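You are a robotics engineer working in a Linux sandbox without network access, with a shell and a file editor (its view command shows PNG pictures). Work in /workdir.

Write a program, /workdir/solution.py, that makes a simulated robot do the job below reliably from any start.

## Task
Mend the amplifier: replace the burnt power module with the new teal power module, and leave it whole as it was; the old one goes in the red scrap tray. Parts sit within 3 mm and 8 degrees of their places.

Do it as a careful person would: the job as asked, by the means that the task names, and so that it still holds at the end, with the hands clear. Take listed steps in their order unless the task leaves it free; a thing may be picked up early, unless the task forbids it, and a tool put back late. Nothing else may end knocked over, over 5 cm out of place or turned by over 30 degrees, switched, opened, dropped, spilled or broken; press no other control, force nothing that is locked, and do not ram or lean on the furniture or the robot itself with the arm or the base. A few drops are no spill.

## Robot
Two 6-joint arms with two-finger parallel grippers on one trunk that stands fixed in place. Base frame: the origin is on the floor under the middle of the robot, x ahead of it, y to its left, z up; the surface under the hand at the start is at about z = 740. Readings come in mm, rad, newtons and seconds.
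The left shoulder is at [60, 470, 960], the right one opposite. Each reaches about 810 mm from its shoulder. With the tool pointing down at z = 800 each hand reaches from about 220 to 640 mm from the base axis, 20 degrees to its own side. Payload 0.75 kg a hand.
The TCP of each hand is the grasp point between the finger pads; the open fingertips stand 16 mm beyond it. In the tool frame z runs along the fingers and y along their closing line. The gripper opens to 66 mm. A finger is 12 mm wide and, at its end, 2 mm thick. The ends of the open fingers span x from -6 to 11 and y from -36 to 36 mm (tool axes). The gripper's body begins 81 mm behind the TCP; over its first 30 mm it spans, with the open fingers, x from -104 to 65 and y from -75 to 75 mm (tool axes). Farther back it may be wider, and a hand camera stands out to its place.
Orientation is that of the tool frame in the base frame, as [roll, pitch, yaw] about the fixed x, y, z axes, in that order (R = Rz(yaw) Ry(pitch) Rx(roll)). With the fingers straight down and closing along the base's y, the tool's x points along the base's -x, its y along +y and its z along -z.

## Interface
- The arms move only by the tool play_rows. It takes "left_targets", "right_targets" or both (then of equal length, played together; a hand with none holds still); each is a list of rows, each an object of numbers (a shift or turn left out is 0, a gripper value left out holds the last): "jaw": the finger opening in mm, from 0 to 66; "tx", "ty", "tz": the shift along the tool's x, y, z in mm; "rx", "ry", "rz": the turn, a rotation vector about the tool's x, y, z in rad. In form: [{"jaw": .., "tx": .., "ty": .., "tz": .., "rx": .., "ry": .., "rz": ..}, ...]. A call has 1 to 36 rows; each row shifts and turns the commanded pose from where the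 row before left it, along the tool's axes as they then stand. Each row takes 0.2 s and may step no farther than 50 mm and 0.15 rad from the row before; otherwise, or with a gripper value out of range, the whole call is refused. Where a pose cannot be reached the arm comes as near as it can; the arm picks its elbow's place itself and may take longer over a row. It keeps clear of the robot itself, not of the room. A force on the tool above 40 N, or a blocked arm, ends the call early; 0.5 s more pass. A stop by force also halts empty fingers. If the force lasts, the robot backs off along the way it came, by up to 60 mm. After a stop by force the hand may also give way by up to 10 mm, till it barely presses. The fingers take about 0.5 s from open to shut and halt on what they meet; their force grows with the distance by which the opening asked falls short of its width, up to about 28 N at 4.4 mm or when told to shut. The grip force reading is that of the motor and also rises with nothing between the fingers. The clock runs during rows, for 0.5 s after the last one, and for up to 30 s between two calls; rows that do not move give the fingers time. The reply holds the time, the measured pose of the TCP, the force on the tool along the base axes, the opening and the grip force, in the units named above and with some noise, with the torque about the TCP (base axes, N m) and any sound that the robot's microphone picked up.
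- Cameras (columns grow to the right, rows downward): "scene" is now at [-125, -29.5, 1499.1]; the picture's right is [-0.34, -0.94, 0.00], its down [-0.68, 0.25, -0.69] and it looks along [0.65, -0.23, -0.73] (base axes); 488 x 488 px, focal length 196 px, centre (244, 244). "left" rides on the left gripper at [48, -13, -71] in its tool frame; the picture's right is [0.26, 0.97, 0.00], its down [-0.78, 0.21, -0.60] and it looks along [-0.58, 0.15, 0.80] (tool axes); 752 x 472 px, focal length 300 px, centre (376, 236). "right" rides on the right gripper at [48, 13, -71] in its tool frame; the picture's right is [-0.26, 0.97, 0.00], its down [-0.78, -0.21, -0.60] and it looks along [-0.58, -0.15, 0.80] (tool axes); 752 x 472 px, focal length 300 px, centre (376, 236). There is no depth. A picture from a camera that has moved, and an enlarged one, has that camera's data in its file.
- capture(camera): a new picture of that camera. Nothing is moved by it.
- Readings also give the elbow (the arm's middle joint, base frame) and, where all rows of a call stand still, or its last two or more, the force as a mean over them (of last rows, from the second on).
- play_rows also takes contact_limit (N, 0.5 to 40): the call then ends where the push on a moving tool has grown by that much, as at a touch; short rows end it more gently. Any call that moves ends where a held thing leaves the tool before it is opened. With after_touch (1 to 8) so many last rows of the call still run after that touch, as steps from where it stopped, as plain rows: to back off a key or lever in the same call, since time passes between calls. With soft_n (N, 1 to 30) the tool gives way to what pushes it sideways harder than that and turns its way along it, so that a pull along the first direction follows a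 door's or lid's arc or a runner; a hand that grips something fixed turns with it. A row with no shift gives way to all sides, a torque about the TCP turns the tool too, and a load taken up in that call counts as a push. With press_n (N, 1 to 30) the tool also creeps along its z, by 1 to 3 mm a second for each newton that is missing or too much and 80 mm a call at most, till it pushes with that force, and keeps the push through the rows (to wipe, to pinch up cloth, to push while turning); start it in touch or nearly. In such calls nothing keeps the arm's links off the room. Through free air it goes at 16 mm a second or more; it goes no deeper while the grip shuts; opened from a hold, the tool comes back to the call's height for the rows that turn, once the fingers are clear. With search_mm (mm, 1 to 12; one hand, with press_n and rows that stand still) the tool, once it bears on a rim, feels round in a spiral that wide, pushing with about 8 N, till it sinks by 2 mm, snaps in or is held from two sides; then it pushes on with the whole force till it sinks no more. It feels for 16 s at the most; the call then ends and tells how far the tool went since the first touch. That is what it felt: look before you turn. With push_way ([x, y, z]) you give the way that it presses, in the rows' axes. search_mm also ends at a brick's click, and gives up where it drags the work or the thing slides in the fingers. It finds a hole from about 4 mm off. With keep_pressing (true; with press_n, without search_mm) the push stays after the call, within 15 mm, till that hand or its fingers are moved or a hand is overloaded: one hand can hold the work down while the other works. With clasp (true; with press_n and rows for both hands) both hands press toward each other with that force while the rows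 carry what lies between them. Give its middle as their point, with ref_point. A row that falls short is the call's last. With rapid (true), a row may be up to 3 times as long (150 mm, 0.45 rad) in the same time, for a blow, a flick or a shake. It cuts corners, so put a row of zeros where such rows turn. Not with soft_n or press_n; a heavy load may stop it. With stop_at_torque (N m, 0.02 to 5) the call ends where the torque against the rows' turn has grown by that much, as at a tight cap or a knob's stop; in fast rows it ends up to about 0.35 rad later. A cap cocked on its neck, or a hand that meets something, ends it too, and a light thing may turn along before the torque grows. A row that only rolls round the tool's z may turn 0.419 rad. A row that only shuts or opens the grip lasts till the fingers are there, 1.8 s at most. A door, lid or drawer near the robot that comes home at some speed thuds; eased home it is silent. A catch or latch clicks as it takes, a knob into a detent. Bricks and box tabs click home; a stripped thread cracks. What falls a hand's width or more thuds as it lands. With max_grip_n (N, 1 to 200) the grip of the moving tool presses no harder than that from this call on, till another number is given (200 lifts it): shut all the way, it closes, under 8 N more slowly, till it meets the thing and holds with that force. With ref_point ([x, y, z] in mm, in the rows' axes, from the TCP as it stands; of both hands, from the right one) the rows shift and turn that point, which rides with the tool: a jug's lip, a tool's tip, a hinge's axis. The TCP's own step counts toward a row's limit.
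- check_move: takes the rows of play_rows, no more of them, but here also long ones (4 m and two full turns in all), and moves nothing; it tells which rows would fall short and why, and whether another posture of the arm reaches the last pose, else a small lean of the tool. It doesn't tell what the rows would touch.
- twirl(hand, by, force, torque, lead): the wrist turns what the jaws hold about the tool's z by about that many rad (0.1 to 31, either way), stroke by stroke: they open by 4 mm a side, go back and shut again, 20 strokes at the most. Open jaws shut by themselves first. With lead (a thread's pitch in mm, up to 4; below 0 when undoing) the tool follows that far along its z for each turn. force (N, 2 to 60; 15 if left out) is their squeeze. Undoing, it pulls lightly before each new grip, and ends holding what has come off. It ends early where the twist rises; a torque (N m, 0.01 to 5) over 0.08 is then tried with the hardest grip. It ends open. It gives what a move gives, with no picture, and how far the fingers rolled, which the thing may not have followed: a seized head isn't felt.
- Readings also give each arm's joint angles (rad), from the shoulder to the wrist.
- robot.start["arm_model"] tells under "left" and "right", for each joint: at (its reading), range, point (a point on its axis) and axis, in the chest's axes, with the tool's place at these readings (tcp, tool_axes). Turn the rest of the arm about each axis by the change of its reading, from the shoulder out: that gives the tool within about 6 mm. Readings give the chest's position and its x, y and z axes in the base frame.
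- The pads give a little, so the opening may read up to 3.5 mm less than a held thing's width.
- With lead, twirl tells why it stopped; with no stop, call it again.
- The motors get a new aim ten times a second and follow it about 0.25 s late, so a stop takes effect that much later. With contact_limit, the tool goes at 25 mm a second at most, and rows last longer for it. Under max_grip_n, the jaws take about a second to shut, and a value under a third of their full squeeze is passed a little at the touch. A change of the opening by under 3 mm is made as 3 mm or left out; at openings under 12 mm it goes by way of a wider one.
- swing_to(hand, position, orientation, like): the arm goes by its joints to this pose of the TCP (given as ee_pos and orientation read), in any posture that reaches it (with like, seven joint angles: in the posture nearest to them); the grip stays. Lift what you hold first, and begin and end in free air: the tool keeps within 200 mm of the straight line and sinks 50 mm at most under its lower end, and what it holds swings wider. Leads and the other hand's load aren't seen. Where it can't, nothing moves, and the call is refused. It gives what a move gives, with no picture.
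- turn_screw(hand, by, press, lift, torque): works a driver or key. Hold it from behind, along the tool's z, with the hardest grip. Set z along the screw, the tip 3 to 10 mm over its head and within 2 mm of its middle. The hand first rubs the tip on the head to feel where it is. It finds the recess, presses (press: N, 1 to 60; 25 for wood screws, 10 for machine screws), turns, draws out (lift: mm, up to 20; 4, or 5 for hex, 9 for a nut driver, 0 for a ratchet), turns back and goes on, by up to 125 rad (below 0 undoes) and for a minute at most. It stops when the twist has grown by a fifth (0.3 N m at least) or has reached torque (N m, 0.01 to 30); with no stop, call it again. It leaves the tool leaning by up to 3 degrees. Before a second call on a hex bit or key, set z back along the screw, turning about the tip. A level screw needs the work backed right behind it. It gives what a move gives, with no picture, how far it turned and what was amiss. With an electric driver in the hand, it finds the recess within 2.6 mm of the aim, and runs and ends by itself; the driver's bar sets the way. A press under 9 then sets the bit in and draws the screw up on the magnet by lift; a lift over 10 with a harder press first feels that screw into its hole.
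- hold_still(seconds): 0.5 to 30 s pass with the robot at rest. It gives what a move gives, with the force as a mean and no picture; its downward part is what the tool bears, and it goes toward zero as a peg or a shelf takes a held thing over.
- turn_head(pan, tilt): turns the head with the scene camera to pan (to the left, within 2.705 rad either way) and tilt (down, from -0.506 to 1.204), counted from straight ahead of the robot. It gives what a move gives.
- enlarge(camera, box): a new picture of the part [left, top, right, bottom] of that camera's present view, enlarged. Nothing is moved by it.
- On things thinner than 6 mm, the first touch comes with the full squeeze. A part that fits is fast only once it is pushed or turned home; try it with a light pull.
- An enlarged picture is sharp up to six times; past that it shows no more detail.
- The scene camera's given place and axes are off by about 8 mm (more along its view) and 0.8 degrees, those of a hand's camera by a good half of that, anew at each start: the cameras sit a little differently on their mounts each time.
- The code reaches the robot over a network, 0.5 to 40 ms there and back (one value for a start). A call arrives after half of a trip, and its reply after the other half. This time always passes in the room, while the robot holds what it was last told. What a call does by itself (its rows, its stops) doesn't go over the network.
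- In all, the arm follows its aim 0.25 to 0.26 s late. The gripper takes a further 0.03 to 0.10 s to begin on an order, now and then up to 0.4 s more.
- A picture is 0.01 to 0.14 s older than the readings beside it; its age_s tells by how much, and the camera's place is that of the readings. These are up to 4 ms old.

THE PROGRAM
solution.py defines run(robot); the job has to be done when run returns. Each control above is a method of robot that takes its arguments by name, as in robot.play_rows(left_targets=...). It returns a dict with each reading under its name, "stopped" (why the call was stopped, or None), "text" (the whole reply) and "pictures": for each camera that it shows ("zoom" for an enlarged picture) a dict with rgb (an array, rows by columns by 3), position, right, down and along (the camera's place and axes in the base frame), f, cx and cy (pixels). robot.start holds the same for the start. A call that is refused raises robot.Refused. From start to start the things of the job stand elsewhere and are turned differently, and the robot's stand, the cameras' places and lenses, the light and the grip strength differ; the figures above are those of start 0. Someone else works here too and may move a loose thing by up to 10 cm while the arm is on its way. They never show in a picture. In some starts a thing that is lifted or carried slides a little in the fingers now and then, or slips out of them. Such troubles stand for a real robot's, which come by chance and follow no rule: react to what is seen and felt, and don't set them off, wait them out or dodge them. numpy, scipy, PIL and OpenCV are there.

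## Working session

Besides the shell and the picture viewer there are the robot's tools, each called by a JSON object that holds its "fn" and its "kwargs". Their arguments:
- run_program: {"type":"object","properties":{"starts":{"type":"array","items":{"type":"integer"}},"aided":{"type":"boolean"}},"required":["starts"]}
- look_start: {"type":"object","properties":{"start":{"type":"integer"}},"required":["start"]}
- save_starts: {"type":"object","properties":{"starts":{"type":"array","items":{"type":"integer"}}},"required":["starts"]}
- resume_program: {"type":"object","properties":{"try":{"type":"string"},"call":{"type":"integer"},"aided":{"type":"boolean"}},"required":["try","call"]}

Start 0 reads:
time: 0.0
left_ee_pos: [346.2, 70.6, 964.9]
left_orientation: [3.131, -0.009, -3.141]
left_contact_force: [-0.2, 0.0, 0.4]
left_wrist_torque: [0.01, 0.0, 0.0]
left_gripper_width: 66.0
left_grasp_force: 0.0
left_joint angles: [0.948, 0.499, 0.0, 1.173, 0.002, 1.484, 0.948]
left_elbow: [174.0, 311.1, 1195.0]
right_ee_pos: [352.9, -224.8, 1050.4]
right_orientation: [-3.133, -0.009, 3.142]
right_contact_force: [0.9, -0.2, 0.1]
right_wrist_torque: [0.01, -0.01, -0.01]
right_gripper_width: 66.0
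right_grasp_force: 0.0
right_joint angles: [0.696, 0.084, 0.0, 1.499, 0.0, 1.571, 0.696]
right_elbow: [124.9, -415.9, 1254.1]
chest position: [0.1, -0.1, 960.3]
chest axes: [[1.0, 0.0004, 0.0], [-0.0004, 1.0, 0.0], [0.0, 0.0, 1.0]]
head pan, tilt: [-0.344, 0.815]
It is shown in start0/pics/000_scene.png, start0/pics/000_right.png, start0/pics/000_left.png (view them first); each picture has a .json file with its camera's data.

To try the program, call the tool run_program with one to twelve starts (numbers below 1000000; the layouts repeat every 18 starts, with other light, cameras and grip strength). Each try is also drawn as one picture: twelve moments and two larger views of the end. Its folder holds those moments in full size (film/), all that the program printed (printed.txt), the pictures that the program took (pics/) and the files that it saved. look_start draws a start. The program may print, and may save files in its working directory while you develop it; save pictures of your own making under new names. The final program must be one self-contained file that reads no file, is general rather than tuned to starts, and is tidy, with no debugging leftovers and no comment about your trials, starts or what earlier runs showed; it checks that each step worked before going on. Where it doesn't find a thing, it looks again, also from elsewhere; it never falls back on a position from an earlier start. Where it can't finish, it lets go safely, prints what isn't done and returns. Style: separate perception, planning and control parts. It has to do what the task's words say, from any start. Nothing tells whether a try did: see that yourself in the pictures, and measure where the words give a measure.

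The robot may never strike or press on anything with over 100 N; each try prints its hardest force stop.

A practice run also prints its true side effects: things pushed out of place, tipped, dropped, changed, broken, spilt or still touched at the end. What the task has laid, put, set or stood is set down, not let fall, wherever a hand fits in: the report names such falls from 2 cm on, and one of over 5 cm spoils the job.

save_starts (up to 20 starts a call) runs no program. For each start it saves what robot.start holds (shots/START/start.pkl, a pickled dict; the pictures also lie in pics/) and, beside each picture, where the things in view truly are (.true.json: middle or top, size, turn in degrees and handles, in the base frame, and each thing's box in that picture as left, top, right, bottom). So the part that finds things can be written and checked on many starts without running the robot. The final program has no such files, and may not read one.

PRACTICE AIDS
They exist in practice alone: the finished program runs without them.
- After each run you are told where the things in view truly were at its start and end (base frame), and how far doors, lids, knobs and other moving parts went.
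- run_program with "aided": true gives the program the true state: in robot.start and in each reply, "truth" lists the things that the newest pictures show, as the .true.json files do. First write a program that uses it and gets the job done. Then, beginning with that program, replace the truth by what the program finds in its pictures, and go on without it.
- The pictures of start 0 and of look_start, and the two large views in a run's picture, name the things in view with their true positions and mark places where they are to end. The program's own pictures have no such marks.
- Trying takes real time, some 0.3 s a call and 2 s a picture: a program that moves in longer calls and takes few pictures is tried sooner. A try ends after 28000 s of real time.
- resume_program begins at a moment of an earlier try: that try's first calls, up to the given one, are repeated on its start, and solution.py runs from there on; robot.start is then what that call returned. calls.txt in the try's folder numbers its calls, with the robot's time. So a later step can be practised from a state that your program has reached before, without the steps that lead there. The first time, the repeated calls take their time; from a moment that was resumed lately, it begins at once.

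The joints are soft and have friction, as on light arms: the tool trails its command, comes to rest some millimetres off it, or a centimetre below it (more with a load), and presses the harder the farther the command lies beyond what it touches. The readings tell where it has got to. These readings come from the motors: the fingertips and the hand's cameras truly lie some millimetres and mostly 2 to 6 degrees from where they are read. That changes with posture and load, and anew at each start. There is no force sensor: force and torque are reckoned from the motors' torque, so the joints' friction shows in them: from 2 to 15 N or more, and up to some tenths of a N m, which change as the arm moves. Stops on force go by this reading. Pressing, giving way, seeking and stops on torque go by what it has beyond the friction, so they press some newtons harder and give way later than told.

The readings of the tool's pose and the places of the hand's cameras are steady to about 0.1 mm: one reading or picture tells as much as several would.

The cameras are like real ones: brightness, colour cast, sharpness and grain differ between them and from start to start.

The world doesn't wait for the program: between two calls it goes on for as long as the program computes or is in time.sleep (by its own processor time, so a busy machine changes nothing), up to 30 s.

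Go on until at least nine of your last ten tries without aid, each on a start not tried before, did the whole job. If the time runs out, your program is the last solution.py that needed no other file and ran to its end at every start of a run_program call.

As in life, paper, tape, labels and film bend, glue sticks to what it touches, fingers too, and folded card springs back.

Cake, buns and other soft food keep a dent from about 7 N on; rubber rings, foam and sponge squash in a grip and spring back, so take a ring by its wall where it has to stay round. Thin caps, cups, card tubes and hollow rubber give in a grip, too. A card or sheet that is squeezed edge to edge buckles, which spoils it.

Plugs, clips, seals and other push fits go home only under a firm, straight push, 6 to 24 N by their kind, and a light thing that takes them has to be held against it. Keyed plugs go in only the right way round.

```bash
cd /workdir; ls -laR . | head -50; cat start0/pics/*.json; nproc; free -g; python3 -c "import cv2, scipy, numpy; print(cv2.__version__, scipy.__version__, numpy.__version__)"; python3 --version; pip list 2>/dev/null
```

```text
.:
total 16
drwxr-xr-x  4 agent agent 4096 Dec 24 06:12 .
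drwxr-xr-x 22 root  root  4096 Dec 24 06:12 ..
drwxr-xr-x  2 agent agent 4096 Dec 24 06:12 pics
drwxr-xr-x  3 agent agent 4096 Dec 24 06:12 start0

./pics:
total 8
drwxr-xr-x 2 agent agent 4096 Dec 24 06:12 .
drwxr-xr-x 4 agent agent 4096 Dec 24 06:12 ..

./start0:
total 12
drwxr-xr-x 3 agent agent 4096 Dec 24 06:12 .
drwxr-xr-x 4 agent agent 4096 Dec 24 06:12 ..
drwxr-xr-x 2 agent agent 4096 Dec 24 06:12 pics

./start0/pics:
total 1224
drwxr-xr-x 2 agent agent   4096 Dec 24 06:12 .
drwxr-xr-x 3 agent agent   4096 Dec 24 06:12 ..
-rw-r--r-- 1 agent agent    195 Jan  1  1970 000_left.json
-rw-r--r-- 1 agent agent 398200 Jan  1  1970 000_left.png
-rw-r--r-- 1 agent agent    197 Jan  1  1970 000_right.json
-rw-r--r-- 1 agent agent 543097 Jan  1  1970 000_right.png
-rw-r--r-- 1 agent agent    198 Jan  1  1970 000_scene.json
-rw-r--r-- 1 agent agent 285071 Jan  1  1970 000_scene.png
{"position": [298.7, 58.0, 1036.7], "right": [-0.2567, 0.9664, 0.0126], "down": [0.7814, 0.1998, 0.5914], "along": [0.5689, 0.1617, -0.8064], "f": 300.3, "cx": 376.0, "cy": 236.0, "age_s": 0.091}{"position": [304.4, -210.9, 1121.7], "right": [0.2562, 0.9666, -0.0101], "down": [0.7816, -0.201, 0.5905], "along": [0.5687, -0.1591, -0.807], "f": 300.3, "cx": 376.0, "cy": 236.0, "age_s": 0.092}{"position": [-125.0, -29.5, 1499.1], "right": [-0.3371, -0.9415, 0.0], "down": [-0.6848, 0.2452, -0.6863], "along": [0.6461, -0.2314, -0.7274], "f": 196.5, "cx": 244.0, "cy": 244.0, "age_s": 0.084}2
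               total        used        free      shared  buff/cache   available
Mem:               3           0           3           0           0           3
Swap:              0           0           0
4.12.0 1.16.1 2.3.5
Python 3.13.15
```

View /workdir/start0/pics/000_scene.png

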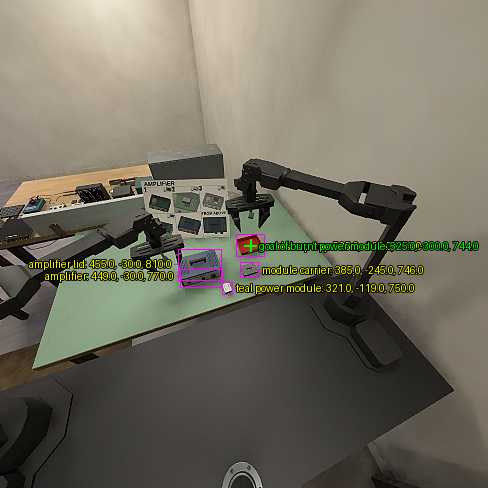

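View /workdir/start0/pics/000_right.png

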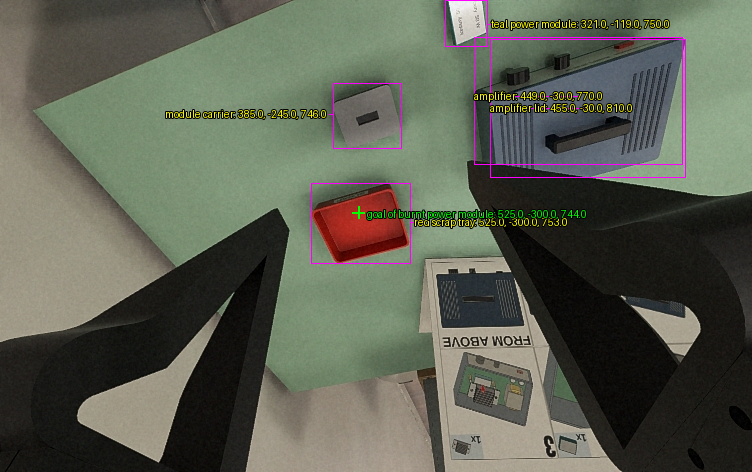

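View /workdir/start0/pics/000_left.png

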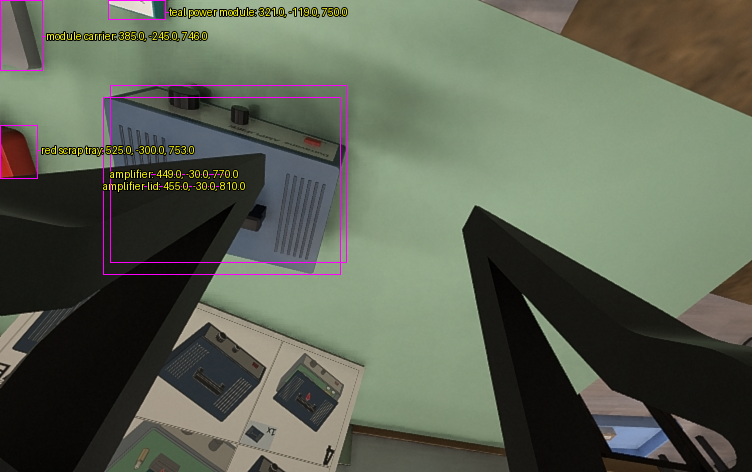

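{"fn": "save_starts", "kwargs": {"starts": [0,1,2,3,4,5,6,7,8,9,10,11,12,13,14,15,16,17]}}

```text
shots/0: start.pkl, pics/000_scene.true.json, pics/000_right.true.json, pics/000_left.true.json
shots/1: start.pkl, pics/000_scene.true.json, pics/000_right.true.json, pics/000_left.true.json
shots/2: start.pkl, pics/000_scene.true.json, pics/000_right.true.json, pics/000_left.true.json
shots/3: start.pkl, pics/000_scene.true.json, pics/000_right.true.json, pics/000_left.true.json
shots/4: start.pkl, pics/000_scene.true.json, pics/000_right.true.json, pics/000_left.true.json
shots/5: start.pkl, pics/000_scene.true.json, pics/000_right.true.json, pics/000_left.true.json
shots/6: start.pkl, pics/000_scene.true.json, pics/000_right.true.json, pics/000_left.true.json
shots/7: start.pkl, pics/000_scene.true.json, pics/000_right.true.json, pics/000_left.true.json
shots/8: start.pkl, pics/000_scene.true.json, pics/000_right.true.json, pics/000_left.true.json
shots/9: start.pkl, pics/000_scene.true.json, pics/000_right.true.json, pics/000_left.true.json
shots/10: start.pkl, pics/000_scene.true.json, pics/000_right.true.json, pics/000_left.true.json
shots/11: start.pkl, pics/000_scene.true.json, pics/000_right.true.json, pics/000_left.true.json
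shots/12: start.pkl, pics/000_scene.true.json, pics/000_right.true.json, pics/000_left.true.json
shots/13: start.pkl, pics/000_scene.true.json, pics/000_right.true.json, pics/000_left.true.json
shots/14: start.pkl, pics/000_scene.true.json, pics/000_right.true.json, pics/000_left.true.json
shots/15: start.pkl, pics/000_scene.true.json, pics/000_right.true.json, pics/000_left.true.json
shots/16: start.pkl, pics/000_scene.true.json, pics/000_right.true.json, pics/000_left.true.json
shots/17: start.pkl, pics/000_scene.true.json, pics/000_right.true.json, pics/000_left.true.json
```

```bash
cd /workdir; ls -R shots/0; cat shots/0/pics/000_scene.true.json; echo; python3 -c "
import pickle
s=pickle.load(open('shots/0/start.pkl','rb'))
for k,v in s.items():
    if k=='pictures':
        for c,p in v.items(): print(c,{a:(b if a!='rgb' else b.shape) for a,b in p.items()})
    else: print(k,repr(v))
"
```

```text
shots/0:
pics
start.pkl

shots/0/pics:
000_left.json
000_left.png
000_left.true.json
000_right.json
000_right.png
000_right.true.json
000_scene.json
000_scene.png
000_scene.true.json
{"time_s": 0.0, "things": [{"name": "teal power module", "centre": [321.0, -119.0, 750.0], "size": [44.0, 32.0, 20.0], "yaw": 3.0, "tilt": 0, "foot_top_z": [740.0, 760.0], "box": [222, 282, 232, 294]}, {"name": "amplifier lid", "centre": [455.0, -30.0, 810.0], "size": [176.0, 120.0, 32.0], "yaw": -90.0, "tilt": 0, "foot_top_z": [794.0, 827.0], "box": [178, 249, 221, 280]}, {"name": "red scrap tray", "top": [525.0, -300.0, 744.0], "size": [106.0, 86.0], "yaw": -90.0}, {"name": "amplifier", "centre": [449.0, -30.0, 770.0], "size": [176.0, 132.0, 60.0], "yaw": -90.0, "tilt": 0, "foot_top_z": [740.0, 800.0], "box": [180, 269, 222, 287]}, {"name": "module carrier", "centre": [385.0, -245.0, 746.0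], "size": [70.0, 56.0, 12.0], "yaw": -90.0, "tilt": 0, "foot_top_z": [740.0, 752.0], "box": [240, 262, 258, 277]}, {"name": "red scrap tray", "centre": [525.0, -300.0, 753.0], "size": [120.0, 100.0, 26.0], "yaw": -90.0, "tilt": 0, "foot_top_z": [740.0, 766.0], "box": [236, 234, 264, 256]}]}
stopped None
text 'time: 0.0\nleft_ee_pos: [346.2, 70.6, 964.9]\nleft_orientation: [3.131, -0.009, -3.141]\nleft_contact_force: [-0.2, 0.0, 0.4]\nleft_wrist_torque: [0.01, 0.0, 0.0]\nleft_gripper_width: 66.0\nleft_grasp_force: 0.0\nleft_joint angles: [0.948, 0.499, 0.0, 1.173, 0.002, 1.484, 0.948]\nleft_elbow: [174.0, 311.1, 1195.0]\nright_ee_pos: [352.9, -224.8, 1050.4]\nright_orientation: [-3.133, -0.009, 3.142]\nright_contact_force: [0.9, -0.2, 0.1]\nright_wrist_torque: [0.01, -0.01, -0.01]\nright_gripper_width: 66.0\nright_grasp_force: 0.0\nright_joint angles: [0.696, 0.084, 0.0, 1.499, 0.0, 1.571, 0.696]\nright_elbow: [124.9, -415.9, 1254.1]\nchest position: [0.1, -0.1, 960.3]\nchest axes: [[1.0, 0.0004, 0.0], [-0.0004, 1.0, 0.0], [0.0, 0.0, 1.0]]\nhead pan, tilt: [-0.344, 0.815]'
time 0.0
left_ee_pos [346.2, 70.6, 964.9]
left_orientation [3.131, -0.009, -3.141]
left_contact_force [-0.2, 0.0, 0.4]
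left_wrist_torque [0.01, 0.0, 0.0]
left_gripper_width 66.0
left_grasp_force 0.0
left_joint angles [0.948, 0.499, 0.0, 1.173, 0.002, 1.484, 0.948]
left_elbow [174.0, 311.1, 1195.0]
right_ee_pos [352.9, -224.8, 1050.4]
right_orientation [-3.133, -0.009, 3.142]
right_contact_force [0.9, -0.2, 0.1]
right_wrist_torque [0.01, -0.01, -0.01]
right_gripper_width 66.0
right_grasp_force 0.0
right_joint angles [0.696, 0.084, 0.0, 1.499, 0.0, 1.571, 0.696]
right_elbow [124.9, -415.9, 1254.1]
chest position [0.1, -0.1, 960.3]
chest axes [[1.0, 0.0004, 0.0], [-0.0004, 1.0, 0.0], [0.0, 0.0, 1.0]]
head pan, tilt [-0.344, 0.815]
scene {'position': array([-125. ,  -29.5, 1499.1]), 'right': array([-0.3371, -0.9415,  0.    ]), 'down': array([-0.6848,  0.2452, -0.6863]), 'along': array([ 0.6461, -0.2314, -0.7274]), 'f': 196.5, 'cx': 244.0, 'cy': 244.0, 'age_s': 0.084, 'rgb': (488, 488, 3)}
right {'position': array([ 304.4, -210.9, 1121.7]), 'right': array([ 0.2562,  0.9666, -0.0101]), 'down': array([ 0.7816, -0.201 ,  0.5905]), 'along': array([ 0.5687, -0.1591, -0.807 ]), 'f': 300.3, 'cx': 376.0, 'cy': 236.0, 'age_s': 0.092, 'rgb': (472, 752, 3)}
left {'position': array([ 298.7,   58. , 1036.7]), 'right': array([-0.2567,  0.9664,  0.0126]), 'down': array([0.7814, 0.1998, 0.5914]), 'along': array([ 0.5689,  0.1617, -0.8064]), 'f': 300.3, 'cx': 376.0, 'cy': 236.0, 'age_s': 0.091, 'rgb': (472, 752, 3)}
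arm_model {'left': {'at': [0.94824, 0.49882, 0.00017, 1.17286, 0.0014, 1.48353, 0.94736], 'range': [[-3.05433, 3.05433], [-1.81514, 1.22173], [0.0, 0.0], [0.03491, 3.10669], [-3.05433, 3.05433], [-1.8326, 2.19911], [-3.05433, 3.05433]], 'point': [[60.0, 470.0, -48.1], [60.0, 470.0, 0.0], [60.0, 470.0, 0.0], [174.2, 310.9, 235.0], [290.2, 149.3, 214.8], [348.2, 68.5, 204.8], [347.3, 69.5, 100.0]], 'axis': [[0.0, 0.0, -1.0], [0.8124, 0.5831, 0.0], [0.0, 0.0, 0.0], [0.8124, 0.5831, 0.0], [-0.5801, 0.8083, 0.1007], [0.8123, 0.5832, -0.0014], [0.009, -0.0103, 0.9999]], 'slides': [False, False, False, False, False, False, False], 'tcp': [346.5, 70.5, 5.0], 'tool_axes': [[-1.0, -0.0001, 0.0083], [0.0, 0.9999, 0.0103], [-0.0083, 0.0103, -0.9999]]}, 'right': {'at': [0.69726, 0.08378, 0.0, 1.49924, -0.00017, 1.57115, 0.69726], 'range': [[-3.05433, 3.05433], [-1.81514, 1.22173], [0.0, 0.0], [0.03491, 3.10669], [-3.05433, 3.05433], [-1.8326, 2.19911], [-3.05433, 3.05433]], 'point': [[60.0, -470.0, -48.0], [60.0, -470.0, 0.0], [60.0, -470.0, 0.0], [124.7, -415.8, 294.0], [278.1, -287.4, 291.5], [354.7, -223.2, 290.3], [353.7, -224.0, 185.6]], 'axis': [[0.0, 0.0, 1.0], [-0.6421, 0.7667, 0.0], [0.0, 0.0, 0.0], [-0.6421, 0.7667, 0.0], [0.7666, 0.642, -0.0122], [-0.6421, 0.7667, -0.0002], [-0.0095, -0.0082, -0.9999]], 'slides': [False, False, False, False, False, False, False], 'tcp': [352.9, -224.8, 90.6], 'tool_axes': [[-1.0, 0.0009, 0.0087], [0.0008, 1.0, -0.0082], [-0.0087, -0.0082, -0.9999]]}}
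```

```bash
cd /workdir; python3 -c "
import json,pickle
for i in range(18):
    t=json.load(open(f'shots/{i}/pics/000_scene.true.json'))
    s=pickle.load(open(f'shots/{i}/start.pkl','rb'))
    print(i, s['left_ee_pos'], s['right_ee_pos'], s.get('chest position'), s.get('head pan, tilt'))
    for x in (t if isinstance(t,list) else t.get('things',t)):
        print('   ',x)
"
```

```text
0 [346.2, 70.6, 964.9] [352.9, -224.8, 1050.4] [0.1, -0.1, 960.3] [-0.344, 0.815]
    {'name': 'teal power module', 'centre': [321.0, -119.0, 750.0], 'size': [44.0, 32.0, 20.0], 'yaw': 3.0, 'tilt': 0, 'foot_top_z': [740.0, 760.0], 'box': [222, 282, 232, 294]}
    {'name': 'amplifier lid', 'centre': [455.0, -30.0, 810.0], 'size': [176.0, 120.0, 32.0], 'yaw': -90.0, 'tilt': 0, 'foot_top_z': [794.0, 827.0], 'box': [178, 249, 221, 280]}
    {'name': 'red scrap tray', 'top': [525.0, -300.0, 744.0], 'size': [106.0, 86.0], 'yaw': -90.0}
    {'name': 'amplifier', 'centre': [449.0, -30.0, 770.0], 'size': [176.0, 132.0, 60.0], 'yaw': -90.0, 'tilt': 0, 'foot_top_z': [740.0, 800.0], 'box': [180, 269, 222, 287]}
    {'name': 'module carrier', 'centre': [385.0, -245.0, 746.0], 'size': [70.0, 56.0, 12.0], 'yaw': -90.0, 'tilt': 0, 'foot_top_z': [740.0, 752.0], 'box': [240, 262, 258, 277]}
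    {'name': 'red scrap tray', 'centre': [525.0, -300.0, 753.0], 'size': [120.0, 100.0, 26.0], 'yaw': -90.0, 'tilt': 0, 'foot_top_z': [740.0, 766.0], 'box': [236, 234, 264, 256]}
1 [280.9, 72.1, 1056.6] [349.5, -230.4, 1048.4] [0.1, -0.0, 960.1] [-0.017, 0.965]
    {'name': 'teal power module', 'centre': [531.0, -175.0, 750.0], 'size': [44.0, 32.0, 20.0], 'yaw': 20.0, 'tilt': 0, 'foot_top_z': [740.0, 760.0], 'box': [277, 207, 288, 217]}
    {'name': 'amplifier lid', 'centre': [455.0, -30.0, 810.0], 'size': [176.0, 120.0, 32.0], 'yaw': -90.0, 'tilt': 0, 'foot_top_z': [794.0, 827.0], 'box': [231, 207, 274, 230]}
    {'name': 'red scrap tray', 'top': [525.0, -300.0, 744.0], 'size': [106.0, 86.0], 'yaw': -90.0}
    {'name': 'module carrier', 'centre': [385.0, -245.0, 746.0], 'size': [70.0, 56.0, 12.0], 'yaw': -90.0, 'tilt': 0, 'foot_top_z': [740.0, 752.0], 'box': [293, 232, 312, 244]}
    {'name': 'amplifier', 'centre': [449.0, -30.0, 770.0], 'size': [176.0, 132.0, 60.0], 'yaw': -90.0, 'tilt': 0, 'foot_top_z': [740.0, 800.0], 'box': [231, 229, 273, 238]}
    {'name': 'red scrap tray', 'centre': [525.0, -300.0, 753.0], 'size': [120.0, 100.0, 26.0], 'yaw': -90.0, 'tilt': 0, 'foot_top_z': [740.0, 766.0], 'box': [295, 202, 325, 222]}
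2 [345.5, 77.8, 1027.9] [394.4, -370.6, 1048.6] [0.0, -0.0, 960.0] [-0.187, 0.941]
    {'name': 'teal power module', 'centre': [420.0, -188.0, 750.0], 'size': [44.0, 32.0, 20.0], 'yaw': -107.0, 'tilt': 0, 'foot_top_z': [740.0, 760.0], 'box': [255, 234, 265, 242]}
    {'name': 'amplifier lid', 'centre': [405.0, -30.0, 810.0], 'size': [176.0, 120.0, 32.0], 'yaw': -90.0, 'tilt': 0, 'foot_top_z': [794.0, 827.0], 'box': [202, 225, 248, 253]}
    {'name': 'red scrap tray', 'top': [475.0, -300.0, 744.0], 'size': [106.0, 86.0], 'yaw': -90.0}
    {'name': 'amplifier', 'centre': [399.0, -30.0, 770.0], 'size': [176.0, 132.0, 60.0], 'yaw': -90.0, 'tilt': 0, 'foot_top_z': [740.0, 800.0], 'box': [204, 247, 248, 261]}
    {'name': 'red scrap tray', 'centre': [475.0, -300.0, 753.0], 'size': [120.0, 100.0, 26.0], 'yaw': -90.0, 'tilt': 0, 'foot_top_z': [740.0, 766.0], 'box': [267, 214, 297, 236]}
    {'name': 'module carrier', 'centre': [335.0, -245.0, 746.0], 'size': [70.0, 56.0, 12.0], 'yaw': -90.0, 'tilt': 0, 'foot_top_z': [740.0, 752.0], 'box': [268, 245, 287, 260]}
    {'name': 'leaflet', 'centre': [655.0, -100.0, 873.0], 'size': [420.0, 193.0, 265.0], 'yaw': -91.0, 'tilt': 0, 'foot_top_z': [740.0, 1005.0], 'box': [182, 146, 278, 224]}
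3 [404.4, 106.4, 965.0] [380.0, -234.4, 1022.2] [-0.1, 0.1, 960.0] [-0.113, 0.977]
    {'name': 'teal power module', 'centre': [419.0, -162.0, 750.0], 'size': [44.0, 32.0, 20.0], 'yaw': -146.0, 'tilt': 0, 'foot_top_z': [740.0, 760.0], 'box': [261, 223, 275, 236]}
    {'name': 'amplifier lid', 'centre': [455.0, -30.0, 810.0], 'size': [176.0, 120.0, 32.0], 'yaw': -90.0, 'tilt': 0, 'foot_top_z': [794.0, 827.0], 'box': [208, 203, 258, 232]}
    {'name': 'red scrap tray', 'top': [525.0, -300.0, 744.0], 'size': [106.0, 86.0], 'yaw': -90.0}
    {'name': 'amplifier', 'centre': [449.0, -30.0, 770.0], 'size': [176.0, 132.0, 60.0], 'yaw': -90.0, 'tilt': 0, 'foot_top_z': [740.0, 800.0], 'box': [209, 227, 257, 241]}
    {'name': 'module carrier', 'centre': [385.0, -245.0, 746.0], 'size': [70.0, 56.0, 12.0], 'yaw': -90.0, 'tilt': 0, 'foot_top_z': [740.0, 752.0], 'box': [280, 228, 302, 243]}
    {'name': 'red scrap tray', 'centre': [525.0, -300.0, 753.0], 'size': [120.0, 100.0, 26.0], 'yaw': -90.0, 'tilt': 0, 'foot_top_z': [740.0, 766.0], 'box': [281, 194, 315, 217]}
    {'name': 'leaflet', 'centre': [750.0, -113.0, 873.0], 'size': [420.0, 193.0, 265.0], 'yaw': -75.0, 'tilt': 0, 'foot_top_z': [740.0, 1005.0], 'box': [186, 101, 296, 201]}
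4 [351.4, 42.8, 963.5] [329.5, -305.6, 1055.3] [0.1, 0.0, 959.9] [-0.15, 0.845]
    {'name': 'teal power module', 'centre': [288.0, -157.0, 750.0], 'size': [44.0, 32.0, 20.0], 'yaw': 135.0, 'tilt': 0, 'foot_top_z': [740.0, 760.0], 'box': [264, 288, 278, 303]}
    {'name': 'amplifier lid', 'centre': [405.0, -30.0, 810.0], 'size': [176.0, 120.0, 32.0], 'yaw': -90.0, 'tilt': 0, 'foot_top_z': [794.0, 827.0], 'box': [206, 250, 258, 281]}
    {'name': 'red scrap tray', 'top': [475.0, -300.0, 744.0], 'size': [106.0, 86.0], 'yaw': -90.0}
    {'name': 'amplifier', 'centre': [399.0, -30.0, 770.0], 'size': [176.0, 132.0, 60.0], 'yaw': -90.0, 'tilt': 0, 'foot_top_z': [740.0, 800.0], 'box': [208, 275, 258, 290]}
    {'name': 'module carrier', 'centre': [335.0, -245.0, 746.0], 'size': [70.0, 56.0, 12.0], 'yaw': -90.0, 'tilt': 0, 'foot_top_z': [740.0, 752.0], 'box': [281, 274, 303, 290]}
    {'name': 'red scrap tray', 'centre': [475.0, -300.0, 753.0], 'size': [120.0, 100.0, 26.0], 'yaw': -90.0, 'tilt': 0, 'foot_top_z': [740.0, 766.0], 'box': [279, 238, 314, 263]}
    {'name': 'leaflet', 'centre': [685.0, -87.0, 873.0], 'size': [420.0, 193.0, 265.0], 'yaw': -94.0, 'tilt': 0, 'foot_top_z': [740.0, 1005.0], 'box': [181, 162, 288, 241]}
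5 [349.6, 55.3, 986.3] [344.0, -237.9, 1059.1] [0.1, -0.0, 959.9] [0.012, 1.072]
    {'name': 'teal power module', 'centre': [283.0, -154.0, 750.0], 'size': [44.0, 32.0, 20.0], 'yaw': 26.0, 'tilt': 0, 'foot_top_z': [740.0, 760.0], 'box': [279, 229, 292, 243]}
    {'name': 'amplifier lid', 'centre': [405.0, -30.0, 810.0], 'size': [176.0, 120.0, 32.0], 'yaw': -90.0, 'tilt': 0, 'foot_top_z': [794.0, 827.0], 'box': [231, 191, 277, 215]}
    {'name': 'red scrap tray', 'top': [475.0, -300.0, 744.0], 'size': [106.0, 86.0], 'yaw': -90.0}
    {'name': 'amplifier', 'centre': [399.0, -30.0, 770.0], 'size': [176.0, 132.0, 60.0], 'yaw': -90.0, 'tilt': 0, 'foot_top_z': [740.0, 800.0], 'box': [231, 215, 276, 224]}
    {'name': 'module carrier', 'centre': [335.0, -245.0, 746.0], 'size': [70.0, 56.0, 12.0], 'yaw': -90.0, 'tilt': 0, 'foot_top_z': [740.0, 752.0], 'box': [297, 219, 317, 233]}
    {'name': 'red scrap tray', 'centre': [475.0, -300.0, 753.0], 'size': [120.0, 100.0, 26.0], 'yaw': -90.0, 'tilt': 0, 'foot_top_z': [740.0, 766.0], 'box': [301, 186, 333, 208]}
    {'name': 'leaflet', 'centre': [703.0, -77.0, 873.0], 'size': [420.0, 193.0, 265.0], 'yaw': -79.0, 'tilt': 0, 'foot_top_z': [740.0, 1005.0], 'box': [210, 92, 316, 182]}
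6 [345.2, 78.4, 964.9] [428.2, -344.8, 1072.2] [-0.0, 0.0, 960.0] [-0.079, 0.901]
    {'name': 'teal power module', 'centre': [428.0, -198.0, 750.0], 'size': [44.0, 32.0, 20.0], 'yaw': -10.0, 'tilt': 0, 'foot_top_z': [740.0, 760.0], 'box': [271, 243, 278, 252]}
    {'name': 'amplifier lid', 'centre': [405.0, -30.0, 810.0], 'size': [176.0, 120.0, 32.0], 'yaw': -90.0, 'tilt': 0, 'foot_top_z': [794.0, 827.0], 'box': [221, 236, 261, 260]}
    {'name': 'red scrap tray', 'top': [475.0, -300.0, 744.0], 'size': [106.0, 86.0], 'yaw': -90.0}
    {'name': 'amplifier', 'centre': [399.0, -30.0, 770.0], 'size': [176.0, 132.0, 60.0], 'yaw': -90.0, 'tilt': 0, 'foot_top_z': [740.0, 800.0], 'box': [221, 257, 261, 266]}
    {'name': 'red scrap tray', 'centre': [475.0, -300.0, 753.0], 'size': [120.0, 100.0, 26.0], 'yaw': -90.0, 'tilt': 0, 'foot_top_z': [740.0, 766.0], 'box': [279, 229, 307, 248]}
    {'name': 'module carrier', 'centre': [335.0, -245.0, 746.0], 'size': [70.0, 56.0, 12.0], 'yaw': -90.0, 'tilt': 0, 'foot_top_z': [740.0, 752.0], 'box': [279, 257, 297, 270]}
    {'name': 'leaflet', 'centre': [721.0, -83.0, 873.0], 'size': [420.0, 193.0, 265.0], 'yaw': -105.0, 'tilt': 0, 'foot_top_z': [740.0, 1005.0], 'box': [206, 159, 290, 226]}
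7 [353.4, 18.6, 963.4] [346.5, -312.1, 994.0] [-0.1, 0.0, 960.0] [-0.129, 1.122]
    {'name': 'teal power module', 'centre': [340.0, -178.0, 750.0], 'size': [44.0, 32.0, 20.0], 'yaw': 98.0, 'tilt': 29, 'foot_top_z': [734.0, 767.0], 'box': [266, 206, 279, 214]}
    {'name': 'amplifier lid', 'centre': [405.0, -30.0, 810.0], 'size': [176.0, 120.0, 32.0], 'yaw': -90.0, 'tilt': 0, 'foot_top_z': [794.0, 827.0], 'box': [211, 180, 258, 209]}
    {'name': 'red scrap tray', 'top': [475.0, -300.0, 744.0], 'size': [106.0, 86.0], 'yaw': -90.0}
    {'name': 'amplifier', 'centre': [399.0, -30.0, 770.0], 'size': [176.0, 132.0, 60.0], 'yaw': -90.0, 'tilt': 0, 'foot_top_z': [740.0, 800.0], 'box': [213, 204, 258, 217]}
    {'name': 'module carrier', 'centre': [290.0, -208.0, 746.0], 'size': [70.0, 56.0, 12.0], 'yaw': -101.0, 'tilt': 0, 'foot_top_z': [740.0, 752.0], 'box': [273, 214, 291, 228]}
    {'name': 'red scrap tray', 'centre': [475.0, -300.0, 753.0], 'size': [120.0, 100.0, 26.0], 'yaw': -90.0, 'tilt': 0, 'foot_top_z': [740.0, 766.0], 'box': [279, 170, 311, 194]}
    {'name': 'leaflet', 'centre': [646.0, -5.0, 873.0], 'size': [420.0, 193.0, 265.0], 'yaw': -87.0, 'tilt': 0, 'foot_top_z': [740.0, 1005.0], 'box': [157, 89, 272, 184]}
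8 [352.7, 31.2, 1014.3] [309.1, -322.4, 992.5] [0.0, 0.1, 960.0] [-0.209, 0.915]
    {'name': 'teal power module', 'centre': [338.0, -309.0, 750.0], 'size': [44.0, 32.0, 20.0], 'yaw': 79.0, 'tilt': 0, 'foot_top_z': [740.0, 760.0], 'box': [274, 248, 284, 255]}
    {'name': 'amplifier lid', 'centre': [405.0, -30.0, 810.0], 'size': [176.0, 120.0, 32.0], 'yaw': -90.0, 'tilt': 0, 'foot_top_z': [794.0, 827.0], 'box': [200, 233, 241, 259]}
    {'name': 'red scrap tray', 'top': [475.0, -300.0, 744.0], 'size': [106.0, 86.0], 'yaw': -90.0}
    {'name': 'module carrier', 'centre': [335.0, -245.0, 746.0], 'size': [70.0, 56.0, 12.0], 'yaw': -90.0, 'tilt': 0, 'foot_top_z': [740.0, 752.0], 'box': [258, 249, 275, 262]}
    {'name': 'amplifier', 'centre': [399.0, -30.0, 770.0], 'size': [176.0, 132.0, 60.0], 'yaw': -90.0, 'tilt': 0, 'foot_top_z': [740.0, 800.0], 'box': [202, 252, 241, 266]}
    {'name': 'red scrap tray', 'centre': [475.0, -300.0, 753.0], 'size': [120.0, 100.0, 26.0], 'yaw': -90.0, 'tilt': 0, 'foot_top_z': [740.0, 766.0], 'box': [256, 222, 282, 241]}
    {'name': 'leaflet', 'centre': [627.0, 79.0, 873.0], 'size': [420.0, 193.0, 265.0], 'yaw': -77.0, 'tilt': 0, 'foot_top_z': [740.0, 1005.0], 'box': [132, 167, 237, 250]}
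9 [289.4, -14.0, 963.1] [368.1, -385.4, 1026.6] [0.1, 0.1, 960.2] [-0.44, 1.038]
    {'name': 'teal power module', 'centre': [314.0, -347.0, 750.0], 'size': [44.0, 32.0, 20.0], 'yaw': 61.0, 'tilt': 0, 'foot_top_z': [740.0, 760.0], 'box': [263, 212, 275, 221]}
    {'name': 'amplifier lid', 'centre': [355.0, -30.0, 810.0], 'size': [176.0, 120.0, 32.0], 'yaw': -90.0, 'tilt': 0, 'foot_top_z': [794.0, 827.0], 'box': [154, 210, 213, 253]}
    {'name': 'red scrap tray', 'top': [425.0, -300.0, 744.0], 'size': [106.0, 86.0], 'yaw': -90.0}
    {'name': 'amplifier', 'centre': [349.0, -30.0, 770.0], 'size': [176.0, 132.0, 60.0], 'yaw': -90.0, 'tilt': 0, 'foot_top_z': [740.0, 800.0], 'box': [163, 235, 215, 261]}
    {'name': 'red scrap tray', 'centre': [425.0, -300.0, 753.0], 'size': [120.0, 100.0, 26.0], 'yaw': -90.0, 'tilt': 0, 'foot_top_z': [740.0, 766.0], 'box': [228, 185, 264, 215]}
    {'name': 'module carrier', 'centre': [285.0, -245.0, 746.0], 'size': [70.0, 56.0, 12.0], 'yaw': -90.0, 'tilt': 0, 'foot_top_z': [740.0, 752.0], 'box': [237, 223, 260, 242]}
    {'name': 'leaflet', 'centre': [611.0, 26.0, 873.0], 'size': [420.0, 193.0, 265.0], 'yaw': -106.0, 'tilt': 0, 'foot_top_z': [740.0, 1005.0], 'box': [61, 122, 207, 220]}
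10 [341.6, 94.5, 1039.8] [443.4, -380.8, 1009.5] [0.2, 0.1, 960.1] [-0.26, 1.075]
    {'name': 'teal power module', 'centre': [529.0, -176.0, 750.0], 'size': [44.0, 32.0, 20.0], 'yaw': -93.0, 'tilt': 0, 'foot_top_z': [740.0, 760.0], 'box': [232, 187, 242, 195]}
    {'name': 'amplifier lid', 'centre': [455.0, -30.0, 810.0], 'size': [176.0, 120.0, 32.0], 'yaw': -90.0, 'tilt': 0, 'foot_top_z': [794.0, 827.0], 'box': [186, 189, 231, 218]}
    {'name': 'red scrap tray', 'top': [525.0, -300.0, 744.0], 'size': [106.0, 86.0], 'yaw': -90.0}
    {'name': 'red scrap tray', 'centre': [525.0, -300.0, 753.0], 'size': [120.0, 100.0, 26.0], 'yaw': -90.0, 'tilt': 0, 'foot_top_z': [740.0, 766.0], 'box': [248, 176, 277, 198]}
    {'name': 'module carrier', 'centre': [385.0, -245.0, 746.0], 'size': [70.0, 56.0, 12.0], 'yaw': -90.0, 'tilt': 0, 'foot_top_z': [740.0, 752.0], 'box': [251, 206, 268, 220]}
    {'name': 'amplifier', 'centre': [449.0, -30.0, 770.0], 'size': [176.0, 132.0, 60.0], 'yaw': -90.0, 'tilt': 0, 'foot_top_z': [740.0, 800.0], 'box': [190, 209, 231, 225]}
11 [353.7, 17.4, 963.8] [355.8, -278.5, 1028.2] [0.0, -0.0, 960.0] [-0.232, 0.754]
    {'name': 'teal power module', 'centre': [281.0, -169.0, 750.0], 'size': [44.0, 32.0, 20.0], 'yaw': 140.0, 'tilt': 0, 'foot_top_z': [740.0, 760.0], 'box': [250, 295, 261, 307]}
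    {'name': 'amplifier lid', 'centre': [355.0, -30.0, 810.0], 'size': [176.0, 120.0, 32.0], 'yaw': -90.0, 'tilt': 0, 'foot_top_z': [794.0, 827.0], 'box': [201, 273, 244, 303]}
    {'name': 'red scrap tray', 'top': [425.0, -300.0, 744.0], 'size': [106.0, 86.0], 'yaw': -90.0}
    {'name': 'amplifier', 'centre': [349.0, -30.0, 770.0], 'size': [176.0, 132.0, 60.0], 'yaw': -90.0, 'tilt': 0, 'foot_top_z': [740.0, 800.0], 'box': [203, 295, 244, 310]}
    {'name': 'red scrap tray', 'centre': [425.0, -300.0, 753.0], 'size': [120.0, 100.0, 26.0], 'yaw': -90.0, 'tilt': 0, 'foot_top_z': [740.0, 766.0], 'box': [259, 260, 287, 281]}
    {'name': 'module carrier', 'centre': [285.0, -245.0, 746.0], 'size': [70.0, 56.0, 12.0], 'yaw': -90.0, 'tilt': 0, 'foot_top_z': [740.0, 752.0], 'box': [263, 290, 281, 305]}
    {'name': 'leaflet', 'centre': [674.0, -9.0, 873.0], 'size': [420.0, 193.0, 265.0], 'yaw': -93.0, 'tilt': 0, 'foot_top_z': [740.0, 1005.0], 'box': [162, 200, 249, 265]}
12 [352.6, 30.3, 1003.6] [349.8, -230.0, 1083.3] [0.1, 0.0, 960.0] [-0.377, 0.78]
    {'name': 'teal power module', 'centre': [289.0, -129.0, 750.0], 'size': [44.0, 32.0, 20.0], 'yaw': 25.0, 'tilt': 0, 'foot_top_z': [740.0, 760.0], 'box': [221, 304, 236, 319]}
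    {'name': 'amplifier lid', 'centre': [405.0, -30.0, 810.0], 'size': [176.0, 120.0, 32.0], 'yaw': -90.0, 'tilt': 0, 'foot_top_z': [794.0, 827.0], 'box': [164, 268, 219, 308]}
    {'name': 'red scrap tray', 'top': [475.0, -300.0, 744.0], 'size': [106.0, 86.0], 'yaw': -90.0}
    {'name': 'amplifier', 'centre': [399.0, -30.0, 770.0], 'size': [176.0, 132.0, 60.0], 'yaw': -90.0, 'tilt': 0, 'foot_top_z': [740.0, 800.0], 'box': [169, 292, 220, 317]}
    {'name': 'module carrier', 'centre': [335.0, -245.0, 746.0], 'size': [70.0, 56.0, 12.0], 'yaw': -90.0, 'tilt': 0, 'foot_top_z': [740.0, 752.0], 'box': [242, 283, 264, 301]}
    {'name': 'leaflet', 'centre': [651.0, -80.0, 873.0], 'size': [420.0, 193.0, 265.0], 'yaw': -93.0, 'tilt': 0, 'foot_top_z': [740.0, 1005.0], 'box': [132, 184, 243, 277]}
    {'name': 'red scrap tray', 'centre': [475.0, -300.0, 753.0], 'size': [120.0, 100.0, 26.0], 'yaw': -90.0, 'tilt': 0, 'foot_top_z': [740.0, 766.0], 'box': [235, 248, 269, 275]}
13 [352.1, 30.1, 963.1] [398.2, -269.9, 1008.7] [0.1, 0.1, 960.0] [-0.223, 0.916]
    {'name': 'teal power module', 'centre': [397.0, -172.0, 752.0], 'size': [44.0, 32.0, 20.0], 'yaw': 54.0, 'tilt': 12, 'foot_top_z': [738.0, 767.0], 'box': [246, 246, 260, 257]}
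    {'name': 'amplifier lid', 'centre': [455.0, -30.0, 810.0], 'size': [176.0, 120.0, 32.0], 'yaw': -90.0, 'tilt': 0, 'foot_top_z': [794.0, 827.0], 'box': [187, 223, 239, 256]}
    {'name': 'red scrap tray', 'top': [525.0, -300.0, 744.0], 'size': [106.0, 86.0], 'yaw': -90.0}
    {'name': 'amplifier', 'centre': [449.0, -30.0, 770.0], 'size': [176.0, 132.0, 60.0], 'yaw': -90.0, 'tilt': 0, 'foot_top_z': [740.0, 800.0], 'box': [190, 247, 239, 264]}
    {'name': 'module carrier', 'centre': [362.0, -219.0, 746.0], 'size': [70.0, 56.0, 12.0], 'yaw': -88.0, 'tilt': 0, 'foot_top_z': [740.0, 752.0], 'box': [257, 250, 278, 267]}
    {'name': 'red scrap tray', 'centre': [525.0, -300.0, 753.0], 'size': [120.0, 100.0, 26.0], 'yaw': -90.0, 'tilt': 0, 'foot_top_z': [740.0, 766.0], 'box': [259, 210, 293, 235]}
    {'name': 'leaflet', 'centre': [756.0, -119.0, 873.0], 'size': [420.0, 193.0, 265.0], 'yaw': -98.0, 'tilt': 0, 'foot_top_z': [740.0, 1005.0], 'box': [166, 133, 271, 210]}
14 [353.1, 21.7, 963.4] [321.5, -267.8, 1070.5] [0.1, 0.2, 960.0] [-0.26, 0.867]
    {'name': 'teal power module', 'centre': [296.0, -160.0, 750.0], 'size': [44.0, 32.0, 20.0], 'yaw': -111.0, 'tilt': 0, 'foot_top_z': [740.0, 760.0], 'box': [247, 275, 257, 283]}
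    {'name': 'amplifier lid', 'centre': [405.0, -30.0, 810.0], 'size': [176.0, 120.0, 32.0], 'yaw': -90.0, 'tilt': 0, 'foot_top_z': [794.0, 827.0], 'box': [196, 246, 239, 275]}
    {'name': 'red scrap tray', 'top': [475.0, -300.0, 744.0], 'size': [106.0, 86.0], 'yaw': -90.0}
    {'name': 'amplifier', 'centre': [399.0, -30.0, 770.0], 'size': [176.0, 132.0, 60.0], 'yaw': -90.0, 'tilt': 0, 'foot_top_z': [740.0, 800.0], 'box': [199, 266, 240, 282]}
    {'name': 'leaflet', 'centre': [647.0, 89.0, 873.0], 'size': [420.0, 193.0, 265.0], 'yaw': -77.0, 'tilt': 0, 'foot_top_z': [740.0, 1005.0], 'box': [122, 176, 232, 264]}
    {'name': 'module carrier', 'centre': [335.0, -245.0, 746.0], 'size': [70.0, 56.0, 12.0], 'yaw': -90.0, 'tilt': 0, 'foot_top_z': [740.0, 752.0], 'box': [258, 262, 276, 276]}
    {'name': 'red scrap tray', 'centre': [475.0, -300.0, 753.0], 'size': [120.0, 100.0, 26.0], 'yaw': -90.0, 'tilt': 0, 'foot_top_z': [740.0, 766.0], 'box': [254, 233, 283, 254]}
15 [288.3, 33.5, 1041.1] [304.6, -180.8, 1073.9] [0.0, 0.1, 960.0] [-0.218, 0.806]
    {'name': 'teal power module', 'centre': [414.0, -169.0, 750.0], 'size': [44.0, 32.0, 20.0], 'yaw': 96.0, 'tilt': 0, 'foot_top_z': [740.0, 760.0], 'box': [246, 262, 259, 272]}
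    {'name': 'amplifier lid', 'centre': [455.0, -30.0, 810.0], 'size': [176.0, 120.0, 32.0], 'yaw': -90.0, 'tilt': 0, 'foot_top_z': [794.0, 827.0], 'box': [191, 243, 240, 273]}
    {'name': 'red scrap tray', 'top': [525.0, -300.0, 744.0], 'size': [106.0, 86.0], 'yaw': -90.0}
    {'name': 'amplifier', 'centre': [449.0, -30.0, 770.0], 'size': [176.0, 132.0, 60.0], 'yaw': -90.0, 'tilt': 0, 'foot_top_z': [740.0, 800.0], 'box': [193, 266, 240, 282]}
    {'name': 'module carrier', 'centre': [385.0, -245.0, 746.0], 'size': [70.0, 56.0, 12.0], 'yaw': -90.0, 'tilt': 0, 'foot_top_z': [740.0, 752.0], 'box': [262, 263, 283, 279]}
    {'name': 'red scrap tray', 'centre': [525.0, -300.0, 753.0], 'size': [120.0, 100.0, 26.0], 'yaw': -90.0, 'tilt': 0, 'foot_top_z': [740.0, 766.0], 'box': [260, 231, 292, 254]}
    {'name': 'leaflet', 'centre': [664.0, 14.0, 873.0], 'size': [420.0, 193.0, 265.0], 'yaw': -82.0, 'tilt': 0, 'foot_top_z': [740.0, 1005.0], 'box': [145, 167, 251, 259]}
16 [346.9, 71.4, 1032.2] [430.4, -337.7, 1019.0] [0.0, -0.0, 960.2] [-0.033, 1.15]
    {'name': 'teal power module', 'centre': [456.0, -140.0, 750.0], 'size': [44.0, 32.0, 20.0], 'yaw': -131.0, 'tilt': 0, 'foot_top_z': [740.0, 760.0], 'box': [264, 184, 277, 194]}
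    {'name': 'amplifier lid', 'centre': [355.0, -30.0, 810.0], 'size': [176.0, 120.0, 32.0], 'yaw': -90.0, 'tilt': 0, 'foot_top_z': [794.0, 827.0], 'box': [224, 189, 270, 216]}
    {'name': 'red scrap tray', 'top': [425.0, -300.0, 744.0], 'size': [106.0, 86.0], 'yaw': -90.0}
    {'name': 'red scrap tray', 'centre': [425.0, -300.0, 753.0], 'size': [120.0, 100.0, 26.0], 'yaw': -90.0, 'tilt': 0, 'foot_top_z': [740.0, 766.0], 'box': [293, 182, 325, 205]}
    {'name': 'amplifier', 'centre': [349.0, -30.0, 770.0], 'size': [176.0, 132.0, 60.0], 'yaw': -90.0, 'tilt': 0, 'foot_top_z': [740.0, 800.0], 'box': [224, 214, 270, 223]}
    {'name': 'module carrier', 'centre': [285.0, -245.0, 746.0], 'size': [70.0, 56.0, 12.0], 'yaw': -90.0, 'tilt': 0, 'foot_top_z': [740.0, 752.0], 'box': [290, 216, 310, 230]}
    {'name': 'leaflet', 'centre': [665.0, -119.0, 873.0], 'size': [420.0, 193.0, 265.0], 'yaw': -102.0, 'tilt': 0, 'foot_top_z': [740.0, 1005.0], 'box': [215, 85, 325, 177]}
17 [282.0, 66.8, 1045.1] [362.7, -297.0, 1050.1] [-0.1, 0.1, 959.8] [-0.33, 0.815]
    {'name': 'teal power module', 'centre': [328.0, -133.0, 750.0], 'size': [44.0, 32.0, 20.0], 'yaw': 131.0, 'tilt': 0, 'foot_top_z': [740.0, 760.0], 'box': [228, 281, 241, 295]}
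    {'name': 'amplifier lid', 'centre': [455.0, -30.0, 810.0], 'size': [176.0, 120.0, 32.0], 'yaw': -90.0, 'tilt': 0, 'foot_top_z': [794.0, 827.0], 'box': [173, 245, 224, 281]}
    {'name': 'red scrap tray', 'top': [494.0, -211.0, 744.0], 'size': [106.0, 86.0], 'yaw': 170.0}
    {'name': 'module carrier', 'centre': [385.0, -245.0, 746.0], 'size': [70.0, 56.0, 12.0], 'yaw': -90.0, 'tilt': 0, 'foot_top_z': [740.0, 752.0], 'box': [247, 261, 269, 278]}
    {'name': 'amplifier', 'centre': [449.0, -30.0, 770.0], 'size': [176.0, 132.0, 60.0], 'yaw': -90.0, 'tilt': 0, 'foot_top_z': [740.0, 800.0], 'box': [176, 267, 226, 289]}
    {'name': 'red scrap tray', 'centre': [494.0, -211.0, 753.0], 'size': [120.0, 100.0, 26.0], 'yaw': 170.0, 'tilt': 0, 'foot_top_z': [740.0, 766.0], 'box': [228, 237, 255, 264]}
```

```bash
cd /workdir; cat > solution.py <<'EOF'
import numpy as np
def run(robot):
    s=robot.start
    print(dir(robot))
    for t in s.get('truth',[]): print(t)
    r=robot.enlarge(camera='scene', box=[130,165,240,275])
    print(r['text'], {k:(v if k!='rgb' else v.shape) for k,v in r['pictures']['zoom'].items()})
    r=robot.enlarge(camera='scene', box=[170,225,270,305])
    r=robot.enlarge(camera='right', box=[410,250,600,472])
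    r=robot.enlarge(camera='right', box=[300,0,520,160])
    r=robot.enlarge(camera='left', box=[100,290,380,472])
EOF
```

```text
(no output)
```

{"fn": "run_program", "kwargs": {"starts": [0], "aided": true}}

```text
start 0: the program ran to its end; ended at 0 s after 5 calls; force stops 0; side effects: none; picture: runs/002_start0/film.png
truly, at the start (base frame, mm): teal power module middle [321.0, -119.0, 750.0], turned 3.0 degrees; amplifier lid middle [455.0, -30.0, 810.0], turned -90.0 degrees; red scrap tray top [525.0, -300.0, 744.0], turned -90.0 degrees; amplifier middle [449.0, -30.0, 770.0], turned -90.0 degrees; module carrier middle [385.0, -245.0, 746.0], turned -90.0 degrees; red scrap tray middle [525.0, -300.0, 753.0], turned -90.0 degrees
truly, at the end (base frame, mm): teal power module middle [321.0, -119.0, 750.0], turned 3.0 degrees; amplifier lid middle [455.0, -30.0, 810.0], turned -90.0 degrees; red scrap tray top [525.0, -300.0, 744.0], turned -90.0 degrees; amplifier middle [449.0, -30.0, 770.0], turned -90.0 degrees; module carrier middle [385.0, -245.0, 746.0], turned -90.0 degrees; red scrap tray middle [525.0, -300.0, 753.0], turned -90.0 degrees
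['Refused', '__class__', '__delattr__', '__dict__', '__dir__', '__doc__', '__eq__', '__firstlineno__', '__format__', '__ge__', '__getattr__', '__getattribute__', '__getstate__', '__gt__', '__hash__', '__init__', '__init_subclass__', '__le__', '__lt__', '__module__', '__ne__', '__new__', '__reduce__', '__reduce_ex__', '__repr__', '__setattr__', '__sizeof__', '__static_attributes__', '__str__', '__subclasshook__', '__weakref__', '_answer', '_n', 'start']
{'name': 'teal power module', 'centre': [321.0, -119.0, 750.0], 'size': [44.0, 32.0, 20.0], 'yaw': 3.0, 'tilt': 0, 'foot_top_z': [740.0, 760.0]}
{'name': 'amplifier lid', 'centre': [455.0, -30.0, 810.0], 'size': [176.0, 120.0, 32.0], 'yaw': -90.0, 'tilt': 0, 'foot_top_z': [794.0, 827.0]}
{'name': 'red scrap tray', 'top': [525.0, -300.0, 744.0], 'size': [106.0, 86.0], 'yaw': -90.0}
{'name': 'amplifier', 'centre': [449.0, -30.0, 770.0], 'size': [176.0, 132.0, 60.0], 'yaw': -90.0, 'tilt': 0, 'foot_top_z': [740.0, 800.0]}
{'name': 'module carrier', 'centre': [385.0, -245.0, 746.0], 'size': [70.0, 56.0, 12.0], 'yaw': -90.0, 'tilt': 0, 'foot_top_z': [740.0, 752.0]}
{'name': 'red scrap tray', 'centre': [525.0, -300.0, 753.0], 'size': [120.0, 100.0, 26.0], 'yaw': -90.0, 'tilt': 0, 'foot_top_z': [740.0, 766.0]}
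4.44 times; it has an f, cx and cy of its own {'position': array([-125. ,  -29.4, 1499.1]), 'right': array([-0.3374, -0.9414,  0.    ]), 'down': array([-0.6847,  0.2454, -0.6863]), 'along': array([ 0.646 , -0.2316, -0.7274]), 'f': 871.9, 'cx': 505.7, 'cy': 350.5, 'age_s': 0.101, 'rgb': (488, 488, 3)}
```

```bash
cd /workdir; ls -R runs/002_start0; cat runs/002_start0/calls.txt
```

```text
runs/002_start0:
calls.txt
film
film.png
pics
printed.txt
solution.py

runs/002_start0/film:
00_0s.png
01_0s.png
02_0s.png
03_0s.png
04_0s.png
05_0s.png
06_0s.png
07_0s.png
08_0s.png
09_0s.png
10_0s.png
11_0s.png

runs/002_start0/pics:
000_left.json
000_left.png
000_right.json
000_right.png
000_scene.json
000_scene.png
001_zoom.json
001_zoom.png
002_zoom.json
002_zoom.png
003_zoom.json
003_zoom.png
004_zoom.json
004_zoom.png
005_zoom.json
005_zoom.png
1 0.1 s enlarge
2 0.1 s enlarge
3 0.1 s enlarge
4 0.1 s enlarge
5 0.2 s enlarge
```

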